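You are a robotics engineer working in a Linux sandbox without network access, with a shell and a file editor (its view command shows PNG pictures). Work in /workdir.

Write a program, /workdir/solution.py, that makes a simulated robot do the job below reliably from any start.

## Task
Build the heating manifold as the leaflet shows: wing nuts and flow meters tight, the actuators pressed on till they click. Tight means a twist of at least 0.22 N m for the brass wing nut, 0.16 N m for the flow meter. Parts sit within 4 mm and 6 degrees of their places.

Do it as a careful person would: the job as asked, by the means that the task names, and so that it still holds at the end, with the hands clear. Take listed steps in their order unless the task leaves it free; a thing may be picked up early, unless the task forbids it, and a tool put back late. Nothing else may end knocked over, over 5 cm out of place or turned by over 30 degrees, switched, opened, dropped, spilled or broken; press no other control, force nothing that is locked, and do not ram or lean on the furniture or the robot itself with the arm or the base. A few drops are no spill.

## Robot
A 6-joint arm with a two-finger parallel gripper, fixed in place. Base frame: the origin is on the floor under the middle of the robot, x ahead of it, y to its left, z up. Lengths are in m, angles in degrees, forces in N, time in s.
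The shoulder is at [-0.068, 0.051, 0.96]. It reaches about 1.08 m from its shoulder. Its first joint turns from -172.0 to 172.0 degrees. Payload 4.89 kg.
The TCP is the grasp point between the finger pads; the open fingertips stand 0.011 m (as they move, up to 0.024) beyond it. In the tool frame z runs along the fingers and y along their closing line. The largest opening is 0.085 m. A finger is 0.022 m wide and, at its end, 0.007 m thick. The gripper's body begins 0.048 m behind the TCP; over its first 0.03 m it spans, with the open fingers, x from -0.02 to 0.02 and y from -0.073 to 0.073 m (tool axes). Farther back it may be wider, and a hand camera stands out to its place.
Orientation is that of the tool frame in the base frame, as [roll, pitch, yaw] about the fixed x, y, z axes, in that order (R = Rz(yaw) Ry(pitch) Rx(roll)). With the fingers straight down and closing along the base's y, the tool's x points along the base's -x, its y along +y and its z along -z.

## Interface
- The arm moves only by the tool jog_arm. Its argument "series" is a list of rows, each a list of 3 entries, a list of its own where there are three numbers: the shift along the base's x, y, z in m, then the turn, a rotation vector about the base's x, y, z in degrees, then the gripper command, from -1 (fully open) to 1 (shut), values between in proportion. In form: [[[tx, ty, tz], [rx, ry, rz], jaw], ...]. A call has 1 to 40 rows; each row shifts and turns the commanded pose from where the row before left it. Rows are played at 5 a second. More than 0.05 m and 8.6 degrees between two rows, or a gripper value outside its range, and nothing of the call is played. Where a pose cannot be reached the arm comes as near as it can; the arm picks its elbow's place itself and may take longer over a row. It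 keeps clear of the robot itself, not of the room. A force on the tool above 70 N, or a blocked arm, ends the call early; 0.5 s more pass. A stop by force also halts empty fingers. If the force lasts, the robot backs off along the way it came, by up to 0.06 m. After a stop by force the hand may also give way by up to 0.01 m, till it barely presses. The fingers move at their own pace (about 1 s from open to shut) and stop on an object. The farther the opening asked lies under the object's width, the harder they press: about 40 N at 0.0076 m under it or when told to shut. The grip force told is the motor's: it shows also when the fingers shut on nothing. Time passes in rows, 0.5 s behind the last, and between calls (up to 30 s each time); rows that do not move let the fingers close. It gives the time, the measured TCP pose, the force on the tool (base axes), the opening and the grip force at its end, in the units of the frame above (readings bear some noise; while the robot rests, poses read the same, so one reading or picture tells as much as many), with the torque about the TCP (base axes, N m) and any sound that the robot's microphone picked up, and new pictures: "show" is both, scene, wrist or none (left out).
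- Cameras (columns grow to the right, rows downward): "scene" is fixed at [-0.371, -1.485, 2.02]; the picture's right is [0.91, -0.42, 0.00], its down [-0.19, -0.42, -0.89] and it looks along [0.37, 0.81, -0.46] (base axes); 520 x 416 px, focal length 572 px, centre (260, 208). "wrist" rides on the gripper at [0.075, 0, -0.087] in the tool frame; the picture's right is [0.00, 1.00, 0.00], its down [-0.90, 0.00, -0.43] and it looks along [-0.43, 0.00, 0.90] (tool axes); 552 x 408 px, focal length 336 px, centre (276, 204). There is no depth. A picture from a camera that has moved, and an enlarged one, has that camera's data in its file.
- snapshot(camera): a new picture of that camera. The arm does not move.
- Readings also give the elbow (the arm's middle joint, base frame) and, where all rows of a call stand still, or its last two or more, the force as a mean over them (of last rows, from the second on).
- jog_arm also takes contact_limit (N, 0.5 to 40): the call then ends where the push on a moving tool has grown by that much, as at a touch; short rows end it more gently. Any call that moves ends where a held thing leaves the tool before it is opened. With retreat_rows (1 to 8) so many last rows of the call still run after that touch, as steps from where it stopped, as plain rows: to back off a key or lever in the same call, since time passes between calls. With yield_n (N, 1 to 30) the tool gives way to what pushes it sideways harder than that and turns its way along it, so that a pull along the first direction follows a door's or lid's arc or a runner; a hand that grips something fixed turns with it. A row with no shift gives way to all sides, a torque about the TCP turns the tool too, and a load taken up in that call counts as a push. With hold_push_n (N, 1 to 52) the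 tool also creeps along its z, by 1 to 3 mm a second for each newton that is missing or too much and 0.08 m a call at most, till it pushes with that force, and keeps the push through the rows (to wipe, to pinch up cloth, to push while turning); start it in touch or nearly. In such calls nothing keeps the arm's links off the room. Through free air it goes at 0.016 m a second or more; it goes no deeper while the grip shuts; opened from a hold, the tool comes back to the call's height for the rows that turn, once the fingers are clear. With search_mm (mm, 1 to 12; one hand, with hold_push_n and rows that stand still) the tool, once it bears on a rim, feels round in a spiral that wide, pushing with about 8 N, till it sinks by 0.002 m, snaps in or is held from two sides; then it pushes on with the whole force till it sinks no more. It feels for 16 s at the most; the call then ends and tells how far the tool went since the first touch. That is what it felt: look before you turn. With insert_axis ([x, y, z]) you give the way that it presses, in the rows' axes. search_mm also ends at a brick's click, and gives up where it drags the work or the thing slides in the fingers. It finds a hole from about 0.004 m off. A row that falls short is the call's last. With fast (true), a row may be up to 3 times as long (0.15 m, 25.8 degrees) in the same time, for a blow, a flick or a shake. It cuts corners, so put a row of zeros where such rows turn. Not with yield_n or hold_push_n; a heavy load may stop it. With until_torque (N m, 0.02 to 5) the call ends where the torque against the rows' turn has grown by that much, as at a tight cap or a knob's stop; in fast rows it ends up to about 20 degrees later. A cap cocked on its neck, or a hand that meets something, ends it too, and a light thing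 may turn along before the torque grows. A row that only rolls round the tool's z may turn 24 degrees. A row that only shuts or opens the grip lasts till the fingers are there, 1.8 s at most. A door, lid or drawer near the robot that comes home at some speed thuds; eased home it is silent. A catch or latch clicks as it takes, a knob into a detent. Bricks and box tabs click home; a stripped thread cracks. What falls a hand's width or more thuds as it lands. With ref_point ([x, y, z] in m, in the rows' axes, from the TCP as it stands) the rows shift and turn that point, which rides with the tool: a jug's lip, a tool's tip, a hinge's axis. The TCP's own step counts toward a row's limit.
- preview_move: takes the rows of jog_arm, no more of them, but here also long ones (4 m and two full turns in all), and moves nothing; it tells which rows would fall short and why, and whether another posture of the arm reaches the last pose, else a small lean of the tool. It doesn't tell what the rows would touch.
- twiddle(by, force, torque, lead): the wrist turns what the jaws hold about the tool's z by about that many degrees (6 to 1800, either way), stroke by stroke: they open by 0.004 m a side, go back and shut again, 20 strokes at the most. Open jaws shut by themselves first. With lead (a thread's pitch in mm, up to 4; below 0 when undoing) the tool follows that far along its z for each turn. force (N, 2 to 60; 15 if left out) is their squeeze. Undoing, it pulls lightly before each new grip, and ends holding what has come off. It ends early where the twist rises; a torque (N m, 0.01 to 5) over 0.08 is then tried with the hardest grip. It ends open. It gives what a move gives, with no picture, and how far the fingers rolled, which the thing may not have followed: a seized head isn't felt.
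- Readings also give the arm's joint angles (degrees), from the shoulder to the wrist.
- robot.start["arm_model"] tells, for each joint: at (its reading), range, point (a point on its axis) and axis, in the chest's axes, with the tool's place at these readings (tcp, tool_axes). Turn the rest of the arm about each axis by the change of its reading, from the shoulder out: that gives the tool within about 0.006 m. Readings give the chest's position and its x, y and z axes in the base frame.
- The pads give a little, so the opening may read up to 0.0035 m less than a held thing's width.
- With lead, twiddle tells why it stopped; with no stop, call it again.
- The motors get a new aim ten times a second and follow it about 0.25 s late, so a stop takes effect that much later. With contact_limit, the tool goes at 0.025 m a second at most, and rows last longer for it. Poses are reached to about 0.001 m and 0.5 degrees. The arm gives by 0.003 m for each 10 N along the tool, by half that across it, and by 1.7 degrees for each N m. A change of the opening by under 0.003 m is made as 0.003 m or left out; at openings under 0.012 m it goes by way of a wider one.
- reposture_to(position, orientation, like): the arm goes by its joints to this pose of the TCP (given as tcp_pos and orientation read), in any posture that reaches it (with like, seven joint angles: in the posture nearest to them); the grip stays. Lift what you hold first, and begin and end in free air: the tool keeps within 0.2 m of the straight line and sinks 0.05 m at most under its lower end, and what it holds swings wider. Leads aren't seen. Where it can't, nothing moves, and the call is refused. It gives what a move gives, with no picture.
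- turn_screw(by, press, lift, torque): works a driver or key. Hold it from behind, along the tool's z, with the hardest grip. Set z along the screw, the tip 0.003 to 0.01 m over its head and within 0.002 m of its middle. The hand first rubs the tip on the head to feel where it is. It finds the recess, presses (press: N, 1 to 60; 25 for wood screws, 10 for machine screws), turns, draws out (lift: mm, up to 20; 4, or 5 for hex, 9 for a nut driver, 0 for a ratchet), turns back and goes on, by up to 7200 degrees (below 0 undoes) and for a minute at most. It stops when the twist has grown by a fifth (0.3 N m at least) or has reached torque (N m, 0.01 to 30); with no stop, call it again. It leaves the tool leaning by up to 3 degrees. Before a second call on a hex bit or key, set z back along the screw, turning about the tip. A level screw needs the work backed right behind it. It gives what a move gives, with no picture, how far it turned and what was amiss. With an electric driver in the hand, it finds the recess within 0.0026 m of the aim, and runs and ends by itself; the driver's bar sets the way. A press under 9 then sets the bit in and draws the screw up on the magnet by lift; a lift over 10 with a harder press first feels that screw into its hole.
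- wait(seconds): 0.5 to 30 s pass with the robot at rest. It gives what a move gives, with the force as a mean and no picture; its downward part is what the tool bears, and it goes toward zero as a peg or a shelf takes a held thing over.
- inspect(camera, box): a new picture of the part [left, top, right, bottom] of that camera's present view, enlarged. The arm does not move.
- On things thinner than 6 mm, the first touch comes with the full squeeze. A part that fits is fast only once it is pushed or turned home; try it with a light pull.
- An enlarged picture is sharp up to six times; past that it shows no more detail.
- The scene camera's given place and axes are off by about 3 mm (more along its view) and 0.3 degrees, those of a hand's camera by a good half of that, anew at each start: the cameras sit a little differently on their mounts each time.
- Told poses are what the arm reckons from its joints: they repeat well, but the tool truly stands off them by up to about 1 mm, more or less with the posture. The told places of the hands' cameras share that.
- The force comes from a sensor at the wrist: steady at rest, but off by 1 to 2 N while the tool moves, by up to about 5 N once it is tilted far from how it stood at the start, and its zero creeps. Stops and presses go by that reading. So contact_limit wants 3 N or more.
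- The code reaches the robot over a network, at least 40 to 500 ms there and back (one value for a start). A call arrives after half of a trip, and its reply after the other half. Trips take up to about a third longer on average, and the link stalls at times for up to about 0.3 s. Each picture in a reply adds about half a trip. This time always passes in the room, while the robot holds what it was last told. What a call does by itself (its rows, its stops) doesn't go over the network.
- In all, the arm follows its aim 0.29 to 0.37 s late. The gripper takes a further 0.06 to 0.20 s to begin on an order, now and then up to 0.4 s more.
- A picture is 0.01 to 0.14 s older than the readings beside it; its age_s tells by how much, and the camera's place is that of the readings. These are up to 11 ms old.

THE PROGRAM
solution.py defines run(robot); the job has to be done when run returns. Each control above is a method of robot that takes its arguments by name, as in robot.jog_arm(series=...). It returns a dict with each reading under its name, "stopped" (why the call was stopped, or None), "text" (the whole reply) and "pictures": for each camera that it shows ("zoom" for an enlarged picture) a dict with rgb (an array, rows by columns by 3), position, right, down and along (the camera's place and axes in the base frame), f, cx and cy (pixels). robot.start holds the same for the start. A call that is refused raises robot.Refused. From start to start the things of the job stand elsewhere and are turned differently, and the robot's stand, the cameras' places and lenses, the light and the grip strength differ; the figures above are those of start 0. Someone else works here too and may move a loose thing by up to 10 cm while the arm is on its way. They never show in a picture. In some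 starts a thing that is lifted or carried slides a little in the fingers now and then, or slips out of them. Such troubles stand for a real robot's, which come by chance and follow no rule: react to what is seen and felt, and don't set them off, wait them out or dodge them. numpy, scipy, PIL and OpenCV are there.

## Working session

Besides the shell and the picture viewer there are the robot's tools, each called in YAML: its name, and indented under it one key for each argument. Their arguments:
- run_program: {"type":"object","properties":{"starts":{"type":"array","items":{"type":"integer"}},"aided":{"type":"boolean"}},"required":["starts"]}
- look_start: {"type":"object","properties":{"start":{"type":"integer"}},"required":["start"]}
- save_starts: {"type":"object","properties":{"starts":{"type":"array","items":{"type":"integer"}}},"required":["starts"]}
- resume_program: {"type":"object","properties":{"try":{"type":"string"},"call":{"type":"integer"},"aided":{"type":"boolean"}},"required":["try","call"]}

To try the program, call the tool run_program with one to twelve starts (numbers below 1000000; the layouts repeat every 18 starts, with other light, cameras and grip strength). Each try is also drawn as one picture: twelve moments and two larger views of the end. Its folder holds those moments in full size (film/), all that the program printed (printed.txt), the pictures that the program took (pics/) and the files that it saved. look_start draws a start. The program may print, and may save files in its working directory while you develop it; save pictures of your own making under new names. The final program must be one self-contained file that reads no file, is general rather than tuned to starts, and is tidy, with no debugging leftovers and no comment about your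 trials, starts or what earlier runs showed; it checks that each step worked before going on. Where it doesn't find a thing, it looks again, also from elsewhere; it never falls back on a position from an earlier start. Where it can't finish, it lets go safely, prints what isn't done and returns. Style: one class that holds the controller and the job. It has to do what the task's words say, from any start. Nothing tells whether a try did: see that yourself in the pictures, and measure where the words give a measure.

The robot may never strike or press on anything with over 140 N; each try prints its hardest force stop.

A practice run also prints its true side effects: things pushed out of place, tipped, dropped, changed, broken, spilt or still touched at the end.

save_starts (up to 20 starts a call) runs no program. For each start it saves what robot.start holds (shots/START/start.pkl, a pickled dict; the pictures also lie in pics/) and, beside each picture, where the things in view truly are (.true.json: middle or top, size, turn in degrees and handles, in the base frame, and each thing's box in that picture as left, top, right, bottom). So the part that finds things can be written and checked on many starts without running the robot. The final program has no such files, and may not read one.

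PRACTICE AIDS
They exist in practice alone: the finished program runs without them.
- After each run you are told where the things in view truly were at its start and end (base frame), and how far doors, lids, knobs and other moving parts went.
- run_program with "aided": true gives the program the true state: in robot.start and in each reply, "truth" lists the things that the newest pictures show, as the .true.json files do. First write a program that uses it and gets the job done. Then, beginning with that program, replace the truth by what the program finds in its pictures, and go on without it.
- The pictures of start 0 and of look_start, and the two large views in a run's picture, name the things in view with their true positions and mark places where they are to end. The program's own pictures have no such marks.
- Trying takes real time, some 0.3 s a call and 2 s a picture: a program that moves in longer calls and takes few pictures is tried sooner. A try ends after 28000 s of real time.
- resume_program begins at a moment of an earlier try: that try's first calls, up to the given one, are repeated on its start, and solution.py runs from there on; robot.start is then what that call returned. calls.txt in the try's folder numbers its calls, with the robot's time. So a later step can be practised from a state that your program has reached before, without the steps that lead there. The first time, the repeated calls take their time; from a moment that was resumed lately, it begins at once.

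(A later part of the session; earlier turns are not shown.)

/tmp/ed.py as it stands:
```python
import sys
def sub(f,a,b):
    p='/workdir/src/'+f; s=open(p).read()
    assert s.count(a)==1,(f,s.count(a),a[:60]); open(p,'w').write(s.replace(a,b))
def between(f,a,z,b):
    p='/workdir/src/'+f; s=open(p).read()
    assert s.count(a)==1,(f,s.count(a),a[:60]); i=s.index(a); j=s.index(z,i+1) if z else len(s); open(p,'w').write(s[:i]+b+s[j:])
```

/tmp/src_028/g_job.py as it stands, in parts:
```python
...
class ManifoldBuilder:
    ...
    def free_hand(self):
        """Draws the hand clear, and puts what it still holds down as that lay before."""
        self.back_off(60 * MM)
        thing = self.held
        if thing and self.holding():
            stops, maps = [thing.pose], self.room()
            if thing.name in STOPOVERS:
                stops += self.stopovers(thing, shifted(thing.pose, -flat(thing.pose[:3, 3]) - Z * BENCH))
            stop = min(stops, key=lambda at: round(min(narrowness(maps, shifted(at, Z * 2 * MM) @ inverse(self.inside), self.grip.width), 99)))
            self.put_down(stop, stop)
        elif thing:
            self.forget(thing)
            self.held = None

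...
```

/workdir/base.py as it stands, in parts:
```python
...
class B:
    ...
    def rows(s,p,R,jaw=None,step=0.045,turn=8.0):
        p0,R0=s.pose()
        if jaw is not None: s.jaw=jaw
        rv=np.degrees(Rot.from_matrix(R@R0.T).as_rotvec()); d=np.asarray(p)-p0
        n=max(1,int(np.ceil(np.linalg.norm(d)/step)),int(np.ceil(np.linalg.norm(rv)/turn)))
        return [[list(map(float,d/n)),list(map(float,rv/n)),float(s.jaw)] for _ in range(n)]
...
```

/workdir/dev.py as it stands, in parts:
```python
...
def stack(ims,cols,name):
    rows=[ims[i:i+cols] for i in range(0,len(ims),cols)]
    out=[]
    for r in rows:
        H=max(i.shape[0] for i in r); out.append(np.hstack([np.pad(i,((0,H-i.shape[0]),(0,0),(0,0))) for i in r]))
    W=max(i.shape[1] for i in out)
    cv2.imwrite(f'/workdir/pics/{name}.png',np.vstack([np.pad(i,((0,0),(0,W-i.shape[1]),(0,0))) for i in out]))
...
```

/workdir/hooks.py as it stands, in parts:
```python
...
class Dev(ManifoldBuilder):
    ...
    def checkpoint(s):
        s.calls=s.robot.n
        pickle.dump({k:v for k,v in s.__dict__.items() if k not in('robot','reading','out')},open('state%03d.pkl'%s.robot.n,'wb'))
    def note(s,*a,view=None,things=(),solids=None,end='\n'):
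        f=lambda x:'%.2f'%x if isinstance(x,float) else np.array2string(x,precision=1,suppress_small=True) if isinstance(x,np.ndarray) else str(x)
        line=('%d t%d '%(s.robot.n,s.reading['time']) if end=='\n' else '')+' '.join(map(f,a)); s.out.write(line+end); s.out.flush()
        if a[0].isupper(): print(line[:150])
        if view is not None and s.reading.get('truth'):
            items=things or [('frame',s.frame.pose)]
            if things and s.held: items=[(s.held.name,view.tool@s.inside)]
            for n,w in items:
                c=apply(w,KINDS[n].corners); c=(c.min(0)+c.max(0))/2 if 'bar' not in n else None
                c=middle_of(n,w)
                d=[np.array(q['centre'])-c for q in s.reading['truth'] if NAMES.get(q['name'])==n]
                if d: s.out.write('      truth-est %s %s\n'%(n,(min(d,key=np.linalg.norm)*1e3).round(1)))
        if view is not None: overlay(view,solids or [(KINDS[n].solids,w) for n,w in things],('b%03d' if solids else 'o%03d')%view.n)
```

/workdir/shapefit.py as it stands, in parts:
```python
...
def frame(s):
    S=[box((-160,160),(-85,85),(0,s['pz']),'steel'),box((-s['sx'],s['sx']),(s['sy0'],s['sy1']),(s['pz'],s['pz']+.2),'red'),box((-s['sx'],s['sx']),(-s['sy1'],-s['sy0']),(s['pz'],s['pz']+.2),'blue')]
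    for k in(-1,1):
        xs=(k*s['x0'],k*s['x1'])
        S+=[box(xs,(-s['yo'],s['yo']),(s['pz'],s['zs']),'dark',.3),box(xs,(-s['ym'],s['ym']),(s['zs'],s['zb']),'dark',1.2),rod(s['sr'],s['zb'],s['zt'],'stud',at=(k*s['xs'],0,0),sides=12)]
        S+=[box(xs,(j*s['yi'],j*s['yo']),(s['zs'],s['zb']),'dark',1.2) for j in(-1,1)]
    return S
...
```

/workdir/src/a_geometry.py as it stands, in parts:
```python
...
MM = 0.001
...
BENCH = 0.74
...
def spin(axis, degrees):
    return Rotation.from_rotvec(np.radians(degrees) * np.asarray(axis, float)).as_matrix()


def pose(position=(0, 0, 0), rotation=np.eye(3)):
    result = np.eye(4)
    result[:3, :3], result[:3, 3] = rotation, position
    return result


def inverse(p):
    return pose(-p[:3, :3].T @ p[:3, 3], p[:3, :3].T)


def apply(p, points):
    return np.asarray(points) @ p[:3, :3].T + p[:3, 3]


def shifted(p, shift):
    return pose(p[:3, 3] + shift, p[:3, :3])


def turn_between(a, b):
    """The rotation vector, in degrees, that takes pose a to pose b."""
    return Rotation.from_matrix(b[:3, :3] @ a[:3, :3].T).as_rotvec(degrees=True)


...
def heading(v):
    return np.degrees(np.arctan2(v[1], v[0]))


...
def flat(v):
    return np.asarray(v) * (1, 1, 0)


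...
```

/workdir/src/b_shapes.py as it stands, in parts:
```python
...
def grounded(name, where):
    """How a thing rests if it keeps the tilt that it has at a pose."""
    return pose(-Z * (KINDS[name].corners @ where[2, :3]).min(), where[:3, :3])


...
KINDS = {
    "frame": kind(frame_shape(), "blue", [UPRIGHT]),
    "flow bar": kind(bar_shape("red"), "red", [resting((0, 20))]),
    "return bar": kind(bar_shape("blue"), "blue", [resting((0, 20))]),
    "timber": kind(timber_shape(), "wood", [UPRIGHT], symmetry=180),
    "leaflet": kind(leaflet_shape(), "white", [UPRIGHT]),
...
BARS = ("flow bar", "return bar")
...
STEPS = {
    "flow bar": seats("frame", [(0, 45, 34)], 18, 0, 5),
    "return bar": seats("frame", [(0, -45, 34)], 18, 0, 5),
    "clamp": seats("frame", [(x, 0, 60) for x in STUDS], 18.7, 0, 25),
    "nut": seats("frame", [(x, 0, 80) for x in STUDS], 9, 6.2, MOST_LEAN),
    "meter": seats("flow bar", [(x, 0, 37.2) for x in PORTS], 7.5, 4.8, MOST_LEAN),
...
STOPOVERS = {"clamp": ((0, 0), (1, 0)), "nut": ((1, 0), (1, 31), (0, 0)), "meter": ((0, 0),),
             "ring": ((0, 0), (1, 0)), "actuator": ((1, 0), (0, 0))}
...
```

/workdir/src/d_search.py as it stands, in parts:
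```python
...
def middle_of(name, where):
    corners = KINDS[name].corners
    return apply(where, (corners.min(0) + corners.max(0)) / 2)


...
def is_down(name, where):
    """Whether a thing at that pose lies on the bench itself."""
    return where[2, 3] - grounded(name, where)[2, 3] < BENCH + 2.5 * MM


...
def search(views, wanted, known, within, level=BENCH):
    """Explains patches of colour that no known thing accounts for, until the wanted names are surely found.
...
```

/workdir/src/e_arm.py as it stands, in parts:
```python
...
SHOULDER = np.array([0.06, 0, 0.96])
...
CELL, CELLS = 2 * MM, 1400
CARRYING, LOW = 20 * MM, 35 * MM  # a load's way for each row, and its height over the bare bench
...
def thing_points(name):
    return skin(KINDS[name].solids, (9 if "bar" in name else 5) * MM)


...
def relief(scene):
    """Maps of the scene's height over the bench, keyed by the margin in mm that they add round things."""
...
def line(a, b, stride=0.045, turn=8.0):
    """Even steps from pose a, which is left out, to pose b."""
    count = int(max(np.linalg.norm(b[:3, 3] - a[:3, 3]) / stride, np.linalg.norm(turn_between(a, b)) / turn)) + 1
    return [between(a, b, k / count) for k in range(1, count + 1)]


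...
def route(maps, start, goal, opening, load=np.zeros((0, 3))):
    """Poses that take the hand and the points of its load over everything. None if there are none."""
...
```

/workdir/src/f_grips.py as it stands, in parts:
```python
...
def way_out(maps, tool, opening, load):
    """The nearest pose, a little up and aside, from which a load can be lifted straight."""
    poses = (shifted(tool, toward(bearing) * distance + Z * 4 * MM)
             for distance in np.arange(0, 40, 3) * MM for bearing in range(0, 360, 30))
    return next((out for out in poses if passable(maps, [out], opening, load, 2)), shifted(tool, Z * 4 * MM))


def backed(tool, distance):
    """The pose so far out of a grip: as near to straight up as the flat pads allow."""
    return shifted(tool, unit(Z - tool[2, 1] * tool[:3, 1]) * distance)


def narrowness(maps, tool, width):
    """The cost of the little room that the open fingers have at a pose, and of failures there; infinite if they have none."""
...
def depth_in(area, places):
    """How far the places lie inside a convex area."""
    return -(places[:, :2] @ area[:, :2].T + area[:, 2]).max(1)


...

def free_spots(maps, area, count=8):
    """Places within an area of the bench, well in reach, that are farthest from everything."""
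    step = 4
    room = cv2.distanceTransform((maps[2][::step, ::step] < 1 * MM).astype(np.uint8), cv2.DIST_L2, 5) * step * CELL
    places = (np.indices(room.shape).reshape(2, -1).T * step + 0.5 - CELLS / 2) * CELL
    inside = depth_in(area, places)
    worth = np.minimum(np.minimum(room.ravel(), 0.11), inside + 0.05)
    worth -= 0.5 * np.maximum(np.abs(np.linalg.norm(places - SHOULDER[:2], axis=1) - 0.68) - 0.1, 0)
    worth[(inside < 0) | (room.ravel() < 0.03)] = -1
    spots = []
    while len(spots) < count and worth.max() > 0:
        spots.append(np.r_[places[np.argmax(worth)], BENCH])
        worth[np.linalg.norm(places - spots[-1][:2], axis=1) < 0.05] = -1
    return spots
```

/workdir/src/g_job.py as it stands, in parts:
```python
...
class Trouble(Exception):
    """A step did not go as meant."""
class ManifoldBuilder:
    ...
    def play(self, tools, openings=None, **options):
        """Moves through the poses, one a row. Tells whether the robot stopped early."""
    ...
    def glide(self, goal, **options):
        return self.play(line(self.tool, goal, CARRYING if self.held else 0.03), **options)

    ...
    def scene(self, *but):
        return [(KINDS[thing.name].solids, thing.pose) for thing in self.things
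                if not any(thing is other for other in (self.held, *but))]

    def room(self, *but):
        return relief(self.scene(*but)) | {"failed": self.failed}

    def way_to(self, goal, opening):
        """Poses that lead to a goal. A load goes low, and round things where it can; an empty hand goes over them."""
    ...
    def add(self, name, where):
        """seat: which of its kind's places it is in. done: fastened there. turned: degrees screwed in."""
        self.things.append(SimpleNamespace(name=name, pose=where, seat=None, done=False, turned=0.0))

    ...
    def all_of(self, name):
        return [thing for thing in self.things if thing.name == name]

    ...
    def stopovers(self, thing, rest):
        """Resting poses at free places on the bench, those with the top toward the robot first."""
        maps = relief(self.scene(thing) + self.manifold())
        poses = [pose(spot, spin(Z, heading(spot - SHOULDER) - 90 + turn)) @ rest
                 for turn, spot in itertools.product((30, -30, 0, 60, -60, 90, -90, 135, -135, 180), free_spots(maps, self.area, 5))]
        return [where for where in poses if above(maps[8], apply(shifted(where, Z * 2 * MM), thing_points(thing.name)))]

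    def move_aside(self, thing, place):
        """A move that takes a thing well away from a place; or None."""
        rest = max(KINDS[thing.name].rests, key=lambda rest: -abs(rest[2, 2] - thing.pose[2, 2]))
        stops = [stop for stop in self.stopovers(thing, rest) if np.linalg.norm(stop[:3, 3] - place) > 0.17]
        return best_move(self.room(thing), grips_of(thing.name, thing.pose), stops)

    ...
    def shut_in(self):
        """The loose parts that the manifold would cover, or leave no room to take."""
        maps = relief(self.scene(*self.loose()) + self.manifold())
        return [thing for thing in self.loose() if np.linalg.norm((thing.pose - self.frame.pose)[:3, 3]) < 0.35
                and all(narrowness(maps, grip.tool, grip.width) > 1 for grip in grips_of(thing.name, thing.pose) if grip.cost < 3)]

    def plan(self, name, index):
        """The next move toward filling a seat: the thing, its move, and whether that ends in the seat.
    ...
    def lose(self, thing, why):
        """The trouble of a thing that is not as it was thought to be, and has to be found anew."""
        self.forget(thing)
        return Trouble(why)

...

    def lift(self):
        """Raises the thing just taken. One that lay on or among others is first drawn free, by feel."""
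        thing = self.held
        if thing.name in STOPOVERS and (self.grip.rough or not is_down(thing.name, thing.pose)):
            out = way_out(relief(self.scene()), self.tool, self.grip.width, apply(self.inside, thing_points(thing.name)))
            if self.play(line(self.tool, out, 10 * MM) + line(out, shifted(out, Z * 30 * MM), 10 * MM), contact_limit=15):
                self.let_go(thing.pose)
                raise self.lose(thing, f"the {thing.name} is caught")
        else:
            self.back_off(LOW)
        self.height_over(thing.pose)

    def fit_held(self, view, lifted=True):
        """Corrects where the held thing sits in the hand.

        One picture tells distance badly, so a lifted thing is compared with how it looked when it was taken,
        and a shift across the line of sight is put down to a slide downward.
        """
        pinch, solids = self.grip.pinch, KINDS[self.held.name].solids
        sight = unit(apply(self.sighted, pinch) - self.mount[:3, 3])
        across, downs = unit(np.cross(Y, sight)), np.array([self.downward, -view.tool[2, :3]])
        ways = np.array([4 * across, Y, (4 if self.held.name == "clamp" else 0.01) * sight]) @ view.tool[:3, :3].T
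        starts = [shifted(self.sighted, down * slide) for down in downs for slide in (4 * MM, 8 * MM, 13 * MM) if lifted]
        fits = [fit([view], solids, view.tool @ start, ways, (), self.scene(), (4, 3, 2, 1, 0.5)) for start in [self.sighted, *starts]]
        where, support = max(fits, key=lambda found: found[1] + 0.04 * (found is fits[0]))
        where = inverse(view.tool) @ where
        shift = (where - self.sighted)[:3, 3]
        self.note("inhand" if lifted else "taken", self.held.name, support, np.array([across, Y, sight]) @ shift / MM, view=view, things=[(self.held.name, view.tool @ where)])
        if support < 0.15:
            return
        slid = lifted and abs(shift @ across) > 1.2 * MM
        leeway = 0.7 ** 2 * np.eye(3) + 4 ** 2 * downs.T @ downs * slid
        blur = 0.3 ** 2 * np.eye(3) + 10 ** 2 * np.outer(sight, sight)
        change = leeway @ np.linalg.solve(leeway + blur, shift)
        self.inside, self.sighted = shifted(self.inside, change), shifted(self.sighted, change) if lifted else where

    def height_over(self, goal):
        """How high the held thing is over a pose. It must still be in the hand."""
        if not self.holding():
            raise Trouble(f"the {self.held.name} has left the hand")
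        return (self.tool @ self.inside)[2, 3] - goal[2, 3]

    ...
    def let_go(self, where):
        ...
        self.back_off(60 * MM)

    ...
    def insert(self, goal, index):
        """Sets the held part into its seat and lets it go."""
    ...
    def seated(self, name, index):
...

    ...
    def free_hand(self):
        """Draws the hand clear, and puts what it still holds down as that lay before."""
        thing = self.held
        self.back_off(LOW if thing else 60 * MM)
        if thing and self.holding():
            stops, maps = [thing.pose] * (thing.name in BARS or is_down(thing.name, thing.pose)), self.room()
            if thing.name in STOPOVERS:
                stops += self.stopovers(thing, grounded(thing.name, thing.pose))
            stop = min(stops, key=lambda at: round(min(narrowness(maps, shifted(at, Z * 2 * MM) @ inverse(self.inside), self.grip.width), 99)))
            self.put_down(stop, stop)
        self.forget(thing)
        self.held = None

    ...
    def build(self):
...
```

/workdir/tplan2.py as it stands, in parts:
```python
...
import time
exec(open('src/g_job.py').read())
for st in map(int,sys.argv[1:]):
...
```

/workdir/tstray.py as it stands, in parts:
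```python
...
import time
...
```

```bash
cd /workdir && export OMP_NUM_THREADS=1 OPENBLAS_NUM_THREADS=1 && python3 - <<'E'
import sys; sys.path.insert(0,'/tmp')
from ed import *
sub('g_job.py','''            stops, maps = [thing.pose] * (thing.name in BARS or is_down(thing.name, thing.pose)), self.room()
            if thing.name in STOPOVERS:
                stops += self.stopovers(thing, grounded(thing.name, thing.pose))
            stop = min(stops, key=lambda at: round(min(narrowness(maps, shifted(at, Z * 2 * MM) @ inverse(self.inside), self.grip.width), 99)))
''','''            stops, maps = [thing.pose], self.room()
            if thing.name in STOPOVERS:
                stops += self.stopovers(thing, grounded(thing.name, thing.pose))
            stop = min(stops, key=lambda at: 9 * (not is_down(thing.name, at)) + round(
                min(narrowness(maps, shifted(at, Z * 2 * MM) @ inverse(self.inside), self.grip.width), 99)))
''')
E
cat > tcarry.py <<'E'
from dev import *
import time
exec(open('src/g_job.py').read())
class B(ManifoldBuilder):
    tool=None
ims=[]
for st in map(int,sys.argv[1:]):
    W=pickle.load(open(f'/tmp/world{st}.pkl','rb')); b=B(SimpleNamespace(start={})); t0=time.time()
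    for n,w in W: b.add(n,w)
    b.frame=b.things[0]; b.area=ConvexHull([t.pose[:2,3] for t in b.things if t.name!='carton']).equations; out=[]
    F=W[0][1]; im=np.full((400,700,3),235,np.uint8); a=F[:3,1]*np.sign(F[:3,1]@(F[:3,3]-SHOULDER)); r=np.cross(a,Z)
    P=lambda p:np.stack([350+(np.atleast_2d(p)-F[:3,3])@r*600,190-(np.atleast_2d(p)-F[:3,3])@a*600],-1).astype(np.int32)
    C={'red':(0,0,220),'blue':(220,80,0),'brass':(0,170,220),'black':(0,0,0),'white':(255,255,255),'wood':(90,150,200)}
    for n,w in W:
        for s in KINDS[n].solids: cv2.fillConvexPoly(im,cv2.convexHull(P(apply(w,s.corners))),C.get(s.colour,(170,170,170)))
    def carry(th,m,h):
        b.held,b.grip,b.inside,b.tool=th,m.grip,m.grip.inside,backed(m.grip.tool,LOW); goal=shifted(m.goal,Z*h)@inverse(b.inside)
        load=apply(b.inside,thing_points(th.name)); maps=relief(b.scene()); t=time.time()
        way=b.way_to(goal,0); t=time.time()-t; old=route(maps,b.tool,goal,m.grip.width,load); b.held=None
        if way is None: return 'NOWAY'
        low=[apply(x,load)[:,2].min()-BENCH for x in way]; rows=[b.tool]+way
        assert max(np.linalg.norm((q-p)[:3,3]) for p,q in zip(rows,rows[1:]))<.048 and max(np.linalg.norm(turn_between(p,q)) for p,q in zip(rows,rows[1:]))<8.4,(max(np.linalg.norm((q-p)[:3,3]) for p,q in zip(rows,rows[1:])),max(np.linalg.norm(turn_between(p,q)) for p,q in zip(rows,rows[1:])))
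        pts=P([apply(x,load.mean(0)) for x in way])
        for p,q,l in zip(pts,pts[1:],low): cv2.line(im,tuple(map(int,p)),tuple(map(int,q)),(0,160,0) if l<.06 else (0,140,255) if l<.125 else (0,0,255),1)
        return ('OLD' if old is not None and len(old)==len(way) and np.allclose(old[2],way[2]) else '')+'%d/%d'%(max(low)*1e3,len(way))
    for th in b.shut_in():
        m=b.move_aside(th,b.frame.pose[:3,3])
        if m: out.append('A:'+carry(th,m,.025)); th.pose=m.rest
    for name,step in STEPS.items():
        for k in range(min(len(step.places),len(b.all_of(name)))):
            L=[]
            for it in range(6):
                try: th,m,final=b.plan(name,k)
                except Trouble as e: L.append('FAIL'); break
                L.append(carry(th,m,step.rim-step.rest+(.08 if name in BARS else .024) if final else .025)); th.pose=m.rest
                if final: th.seat=k; th.pose=shifted(m.goal,-Z*step.rest); break
            out.append(name[0]+':'+','.join(L))
    print(st,'%.0fs'%(time.time()-t0),' '.join(out),flush=True); ims.append(im)
stack(ims,2,'carry%s'%sys.argv[1])
E
(timeout 500 python3 tcarry.py 0 5 9 14 > /tmp/c1.txt 2>&1 &) ; timeout 500 python3 tcarry.py 3 13 8 11 ; sleep 5; cat /tmp/c1.txt
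```

```text
3 26s f:115/16 r:115/8 c:102/28 c:102/17 n:112/36 n:43/25,112/14 m:121/22 m:134/55 m:35/27,102/35 m:79/22,102/33 r:159/12 r:159/18 r:159/27 r:159/31 a:101/34 a:135/30 a:83/44,136/30 a:104/32,139/30
13 14s f:115/30 r:115/29 c:103/40 c:103/42 n:112/23 n:52/34,112/43 m:102/24 m:102/24 m:102/25 m:88/43,149/26 r:159/29 r:159/24 r:159/29 r:159/20 a:101/25 a:139/30 a:140/26 a:139/42
8 28s f:115/17 r:115/9 c:102/31 c:102/27 n:112/27 n:41/26,112/18 m:102/36 m:88/46,126/29 m:76/34,126/29 m:103/35,125/27 r:159/21 r:159/20 r:159/21 r:159/32 a:101/30 a:136/28 a:135/21 a:86/41,135/29
11 17s f:115/17 r:115/8 c:102/28 c:102/30 n:112/39 n:112/20 m:116/25 m:143/40 m:129/32 m:NOWAY,124/30 r:159/17 r:159/27 r:159/37 r:159/30 a:101/30 a:135/24 a:135/26 a:103/49,139/31
0 21s f:115/18 r:115/11 c:102/38 c:102/29 n:113/42 n:42/30,113/17 m:105/40 m:102/40 m:84/45,125/31 m:103/48,124/29 r:159/28 r:159/20 r:159/23 r:159/22 a:101/25 a:135/30 a:136/34 a:81/41,136/29
5 18s A:65/27 f:115/17 r:115/9 c:102/36 c:102/30 n:112/38 n:112/31 m:118/25 m:148/31 m:148/23 m:111/36,120/26 r:159/16 r:159/16 r:159/30 r:159/32 a:101/28 a:135/35 a:135/21 a:35/22,135/22
9 27s f:115/17 r:115/9 c:102/33 c:102/26 n:112/36 n:35/21,112/19 m:102/47 m:128/23 m:124/33 m:102/53,124/29 r:159/15 r:159/28 r:159/28 r:159/37 a:101/34 a:135/21 a:102/41,136/30 a:128/46,135/32
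14 19s f:115/30 r:115/29 c:103/44 c:102/34 n:112/23 n:63/38,112/34 m:102/36 m:35/22,135/36 m:36/31,142/37 r:159/32 r:159/24 r:159/24 r:159/22 a:116/34 a:140/20 a:140/36 a:76/41,135/28
```

View /workdir/pics/carry0.png

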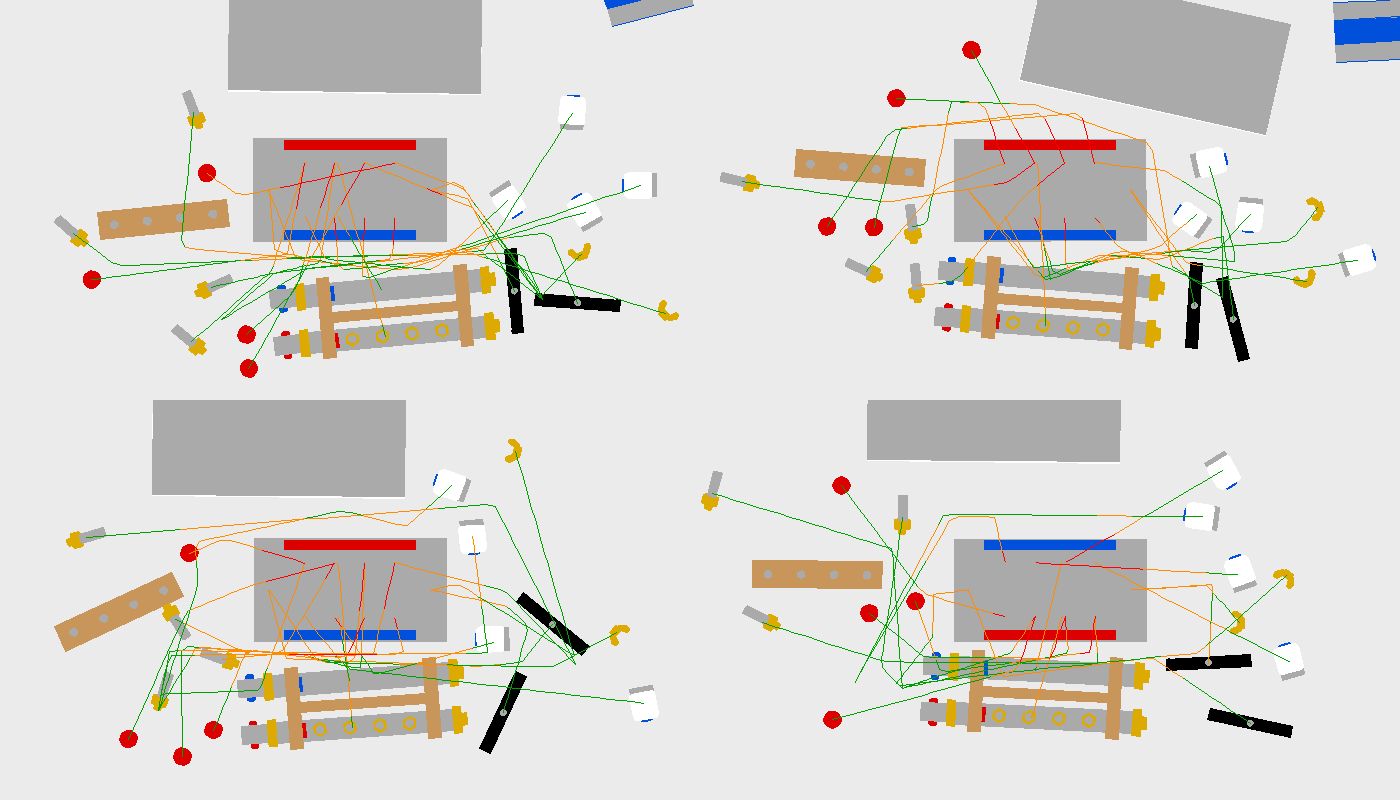

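```bash
cd /workdir && export OMP_NUM_THREADS=1 OPENBLAS_NUM_THREADS=1 && python3 - <<'E'
import sys; sys.path.insert(0,'/tmp')
from ed import *
between('f_grips.py','def free_spots',None,'''def free_spots(maps, area, near, count=5):
    """Places within an area of the bench, well in reach and not far from another place, that have the most room."""
    step = 4
    room = cv2.distanceTransform((maps[2][::step, ::step] < 1 * MM).astype(np.uint8), cv2.DIST_L2, 5) * step * CELL
    places = (np.indices(room.shape).reshape(2, -1).T * step + 0.5 - CELLS / 2) * CELL
    inside = depth_in(area, places)
    worth = np.minimum(np.minimum(room.ravel(), 0.1), inside + 0.05) - 0.06 * np.linalg.norm(places - near[:2], axis=1)
    worth -= 0.5 * np.maximum(np.abs(np.linalg.norm(places - SHOULDER[:2], axis=1) - 0.68) - 0.1, 0)
    worth[(inside < 0) | (room.ravel() < 0.03)] = -1
    spots = []
    while len(spots) < count and worth.max() > -0.05:
        spots.append(np.r_[places[np.argmax(worth)], BENCH])
        worth[np.linalg.norm(places - spots[-1][:2], axis=1) < 0.05] = -1
    return spots
''')
sub('g_job.py','''        poses = [pose(spot, spin(Z, heading(spot - SHOULDER) - 90 + turn)) @ rest
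                 for turn, spot in itertools.product((30, -30, 0, 60, -60, 90, -90, 135, -135, 180), free_spots(maps, self.area, 5))]
''','''        poses = [pose(spot, spin(Z, heading(spot - SHOULDER) - 90 + turn)) @ rest for turn, spot in itertools.product(
            (30, -30, 0, 60, -60, 90, -90, 135, -135, 180), free_spots(maps, self.area, thing.pose[:3, 3], 6))]
''')
E
cat > body3.py <<'E'
class Dropper(Dev):
    def travel(s,goal,opening=0.0):
        if s.held and s.held.name in DROPS and np.linalg.norm(flat((goal-s.tool)[:3,3]))>.06 and s.drops<1 and s.rng.random()<DROPS[s.held.name]:
            way=s.way_to(goal,opening)
            if way:
                s.drops+=1; n=len(way); k=int(n*s.rng.uniform(0 if s.rng.random()<.5 else .66,.97)); way=(way+way[-1:]*3)[:k+3]
                s.play(way,[0.0]*k+[s.grip.width+.012]*3)
                s.note('DROP',s.held.name,'%d/%d'%(k,n),apply(inverse(s.frame.pose),middle_of(s.held.name,way[k]@s.inside))/MM)
                raise Trouble('dropped')
        super().travel(goal,opening)
    def persist(s,names,action):
        s.drops=0
        try: super().persist(names,action)
        except Trouble as t:
            s.note('GAVEUP',names[0],t); s.lost+=1
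            if names[0] in BARS or s.lost>2: raise
            s.free_hand()
    def open_seats(s):
        for n,i in super().open_seats():
            need={'nut':'clamp','ring':'meter'}.get(n)
            if not need or s.seated(need,i): yield n,i
DROPS={'clamp':.25,'nut':.4,'meter':.3,'ring':.3,'actuator':.3}
def run(robot):
    b=Dropper(robot); b.lost=0; b.rng=np.random.default_rng(int(np.asarray(robot.start['pictures']['scene']['rgb']).sum()))
    try: b.build(); print('DONE')
    except Exception as e:
        import traceback; b.out.write(traceback.format_exc()); b.out.flush(); print('EXC',repr(e)[:150])
E
sed -i "s/if a\[0\].isupper(): print(line\[:150\])/if a[0] in ('GAVEUP',): print(line[:90])/; s/if k not in('robot','reading','out')/if k not in('robot','reading','out','rng')/" hooks.py
(timeout 500 python3 tcarry.py 0 9 14 1 2 4 6 7 10 > /tmp/c1.txt 2>&1 &) ; timeout 500 python3 tcarry.py 11 3 5 8 12 13 15 16 17 | sed 's/f:115.*n:\(.*\) n:/n:\1 n:/; s/ r:159\/[0-9]*//g' ; sleep 15; sed 's/f:115.*n:\(.*\) n:/n:\1 n:/; s/ r:159\/[0-9]*//g' /tmp/c1.txt
```

```text
11 18s n:112/39 n:112/20 m:116/25 m:143/40 m:129/32 m:NOWAY,140/36 a:101/30 a:135/24 a:135/26 a:35/23,135/25
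3 26s n:112/36 n:43/25,112/11 m:121/22 m:134/55 m:35/27,102/35 m:103/20,102/33 a:101/34 a:135/30 a:35/26,135/25 a:90/25,135/25
5 19s A:65/27 n:112/38 n:112/31 m:118/25 m:148/31 m:148/23 m:104/35,125/26 a:101/28 a:135/35 a:135/21 a:35/23,135/24
8 28s n:112/27 n:41/25,112/16 m:102/36 m:35/42,102/29 m:95/34,126/29 m:103/33,125/28 a:101/30 a:136/28 a:135/21 a:35/28,135/25
12 17s n:112/35 n:112/20 m:105/25 m:150/27 m:117/41 m:127/34 a:101/32 a:135/31 a:135/32 a:35/41,135/24
13 16s n:112/23 n:43/34,112/29 m:102/24 m:102/24 m:102/25 m:35/20,102/21 a:101/25 a:139/30 a:140/26 a:139/42
15 20s n:41/26,112/27 n:59/22,112/19 m:108/27 m:153/42 m:103/26 m:103/20,102/30 a:101/38 a:136/30 a:136/38 a:135/20
16 14s A:43/30 n:112/34 n:44/29,112/14 m:106/19 m:132/33 m:150/38 m:103/19,145/36 a:101/27 a:135/41 a:135/23 a:135/20
17 19s n:112/37 n:112/30 m:122/27 m:152/32 m:50/28,139/36 m:35/18,129/36 a:101/32 a:148/34 a:135/23 a:35/22,135/25
0 21s n:113/42 n:42/30,113/16 m:105/40 m:102/40 m:35/33,102/35 m:49/25,102/33 a:101/25 a:135/30 a:136/34 a:35/33,135/25
9 27s n:112/36 n:35/22,112/19 m:102/47 m:128/23 m:124/33 m:35/17,105/35 a:101/34 a:135/21 a:46/37,135/26 a:57/9,135/25
14 20s n:112/23 n:44/15,112/28 m:102/36 m:35/22,135/36 m:35/34,129/36 a:116/34 a:140/20 a:140/36 a:35/41,136/30
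1 16s n:112/31 n:91/23,112/16 m:118/24 m:155/47 m:145/38 m:103/26,102/30 a:101/32 a:136/25 a:135/22 a:135/33
2 19s A:35/14 n:112/27 n:112/22 m:125/36 m:141/28 m:35/19,102/34 m:35/7,102/29 a:101/25 a:135/29 a:135/31 a:135/26
4 16s A:89/35 n:112/39 n:79/33,112/19 m:121/36 m:155/50 m:152/36 m:127/33 a:101/27 a:135/30 a:135/24 a:35/32,135/25
6 13s A:35/34 n:112/22 n:112/33 m:118/23 m:157/38 m:145/45 m:138/35 a:101/30 a:135/31 a:135/33 a:135/21
7 16s n:112/31 n:112/19 m:121/22 m:139/27 m:149/25 m:87/35,125/31 a:101/32 a:136/32 a:153/35 a:135/23
10 19s n:112/26 n:113/31 m:119/24 m:69/31,113/30 m:103/18,144/38 a:101/36 a:135/31 a:135/26 a:35/28,135/24
```

```bash
cd /workdir && export OMP_NUM_THREADS=1 OPENBLAS_NUM_THREADS=1 && sed "s/if way is None: return 'NOWAY'/if way is None:\n            print(joints_of(b.tool,10),joints_of(goal,10),[[passable(maps,[x],m.grip.width,l,mg) for mg in (2,4,8,16)] for x in (b.tool,goal) for l in (load,load[:0])],b.tool[:3,3],goal[:3,3]); return 'NOWAY'/" tcarry.py > /tmp/tc.py && PYTHONPATH=/workdir timeout 100 python3 /tmp/tc.py 11 | cut -c1-400
```

```text
Traceback (most recent call last):
  File "/tmp/tc.py", line 1, in <module>
    from dev import *
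  File "/workdir/dev.py", line 3, in <module>
    for _f in sorted(glob.glob(_d+'/src/[a-f]_*.py')): exec(compile(open(_f).read(),_f,'exec'))
                                                       ~~~~^^^^^^^^^^^^^^^^^^^^^^^^^^^^^^^^^^^^
  File "/workdir/src/a_geometry.py", line 12, in <module>
    import cv2
ModuleNotFoundError: No module named 'cv2'
```

```bash
cd /workdir && export OMP_NUM_THREADS=1 OPENBLAS_NUM_THREADS=1 && cp /tmp/tc.py tc_tmp.py && timeout 100 python3 tc_tmp.py 11 | cut -c1-400; rm tc_tmp.py
```

```text
[ 67.0829  52.8811  62.594  108.6905 106.6149 -33.4118] [ 78.1092  50.929   67.7717 111.2071 106.3145 -30.9107] [[False, False, False, False], [True, True, True, False], [True, True, True, True], [True, True, True, True]] [0.2981 0.7296 0.8058] [0.1484 0.7403 0.7963]
11 18s f:115/17 r:115/8 c:102/28 c:102/30 n:112/39 n:112/20 m:116/25 m:143/40 m:129/32 m:NOWAY,140/36 r:159/17 r:159/27 r:159/37 r:159/30 a:101/30 a:135/24 a:135/26 a:35/23,135/25
```

```bash
cd /workdir && python3 - <<'E'
import re,glob,numpy as np
F=[]
for f in glob.glob('runs/02[68]_*/log.txt'):
    L=open(f).read().replace('\n    -> ',' => ').split('\n')
    for a,b in zip(L,L[1:]):
        if "'show': 'wrist'" in b and "'jaw': 1.0" in b and "'jaw': 1.0" not in a:
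            F.append(np.linalg.norm(eval(re.search(r'contact_force: (\[[^\]]*\])',b)[1])))
print(len(F),np.percentile(F,[50,90,97,100]))
import sys; sys.path.insert(0,'/tmp')
from ed import *
between('g_job.py','    def lift(self','    def fit_held','''    def lift(self):
        """Draws the thing just taken clear of its neighbours and raises it, by feel."""
        thing = self.held
        out = way_out(relief(self.scene()), self.tool, self.grip.width, apply(self.inside, thing_points(thing.name)))
        self.glide(out, contact_limit=15)
        caught = self.glide(backed(self.tool, LOW - 4 * MM), contact_limit=15)
        if self.height_over(thing.pose) < 15 * MM and caught:
            self.let_go(thing.pose)
            raise self.lose(thing, f"the {thing.name} is caught")

''')
E
python3 mk.py body3.py
```

```text
220 [1.64316767 3.80683588 4.75843124 5.53353413]
```

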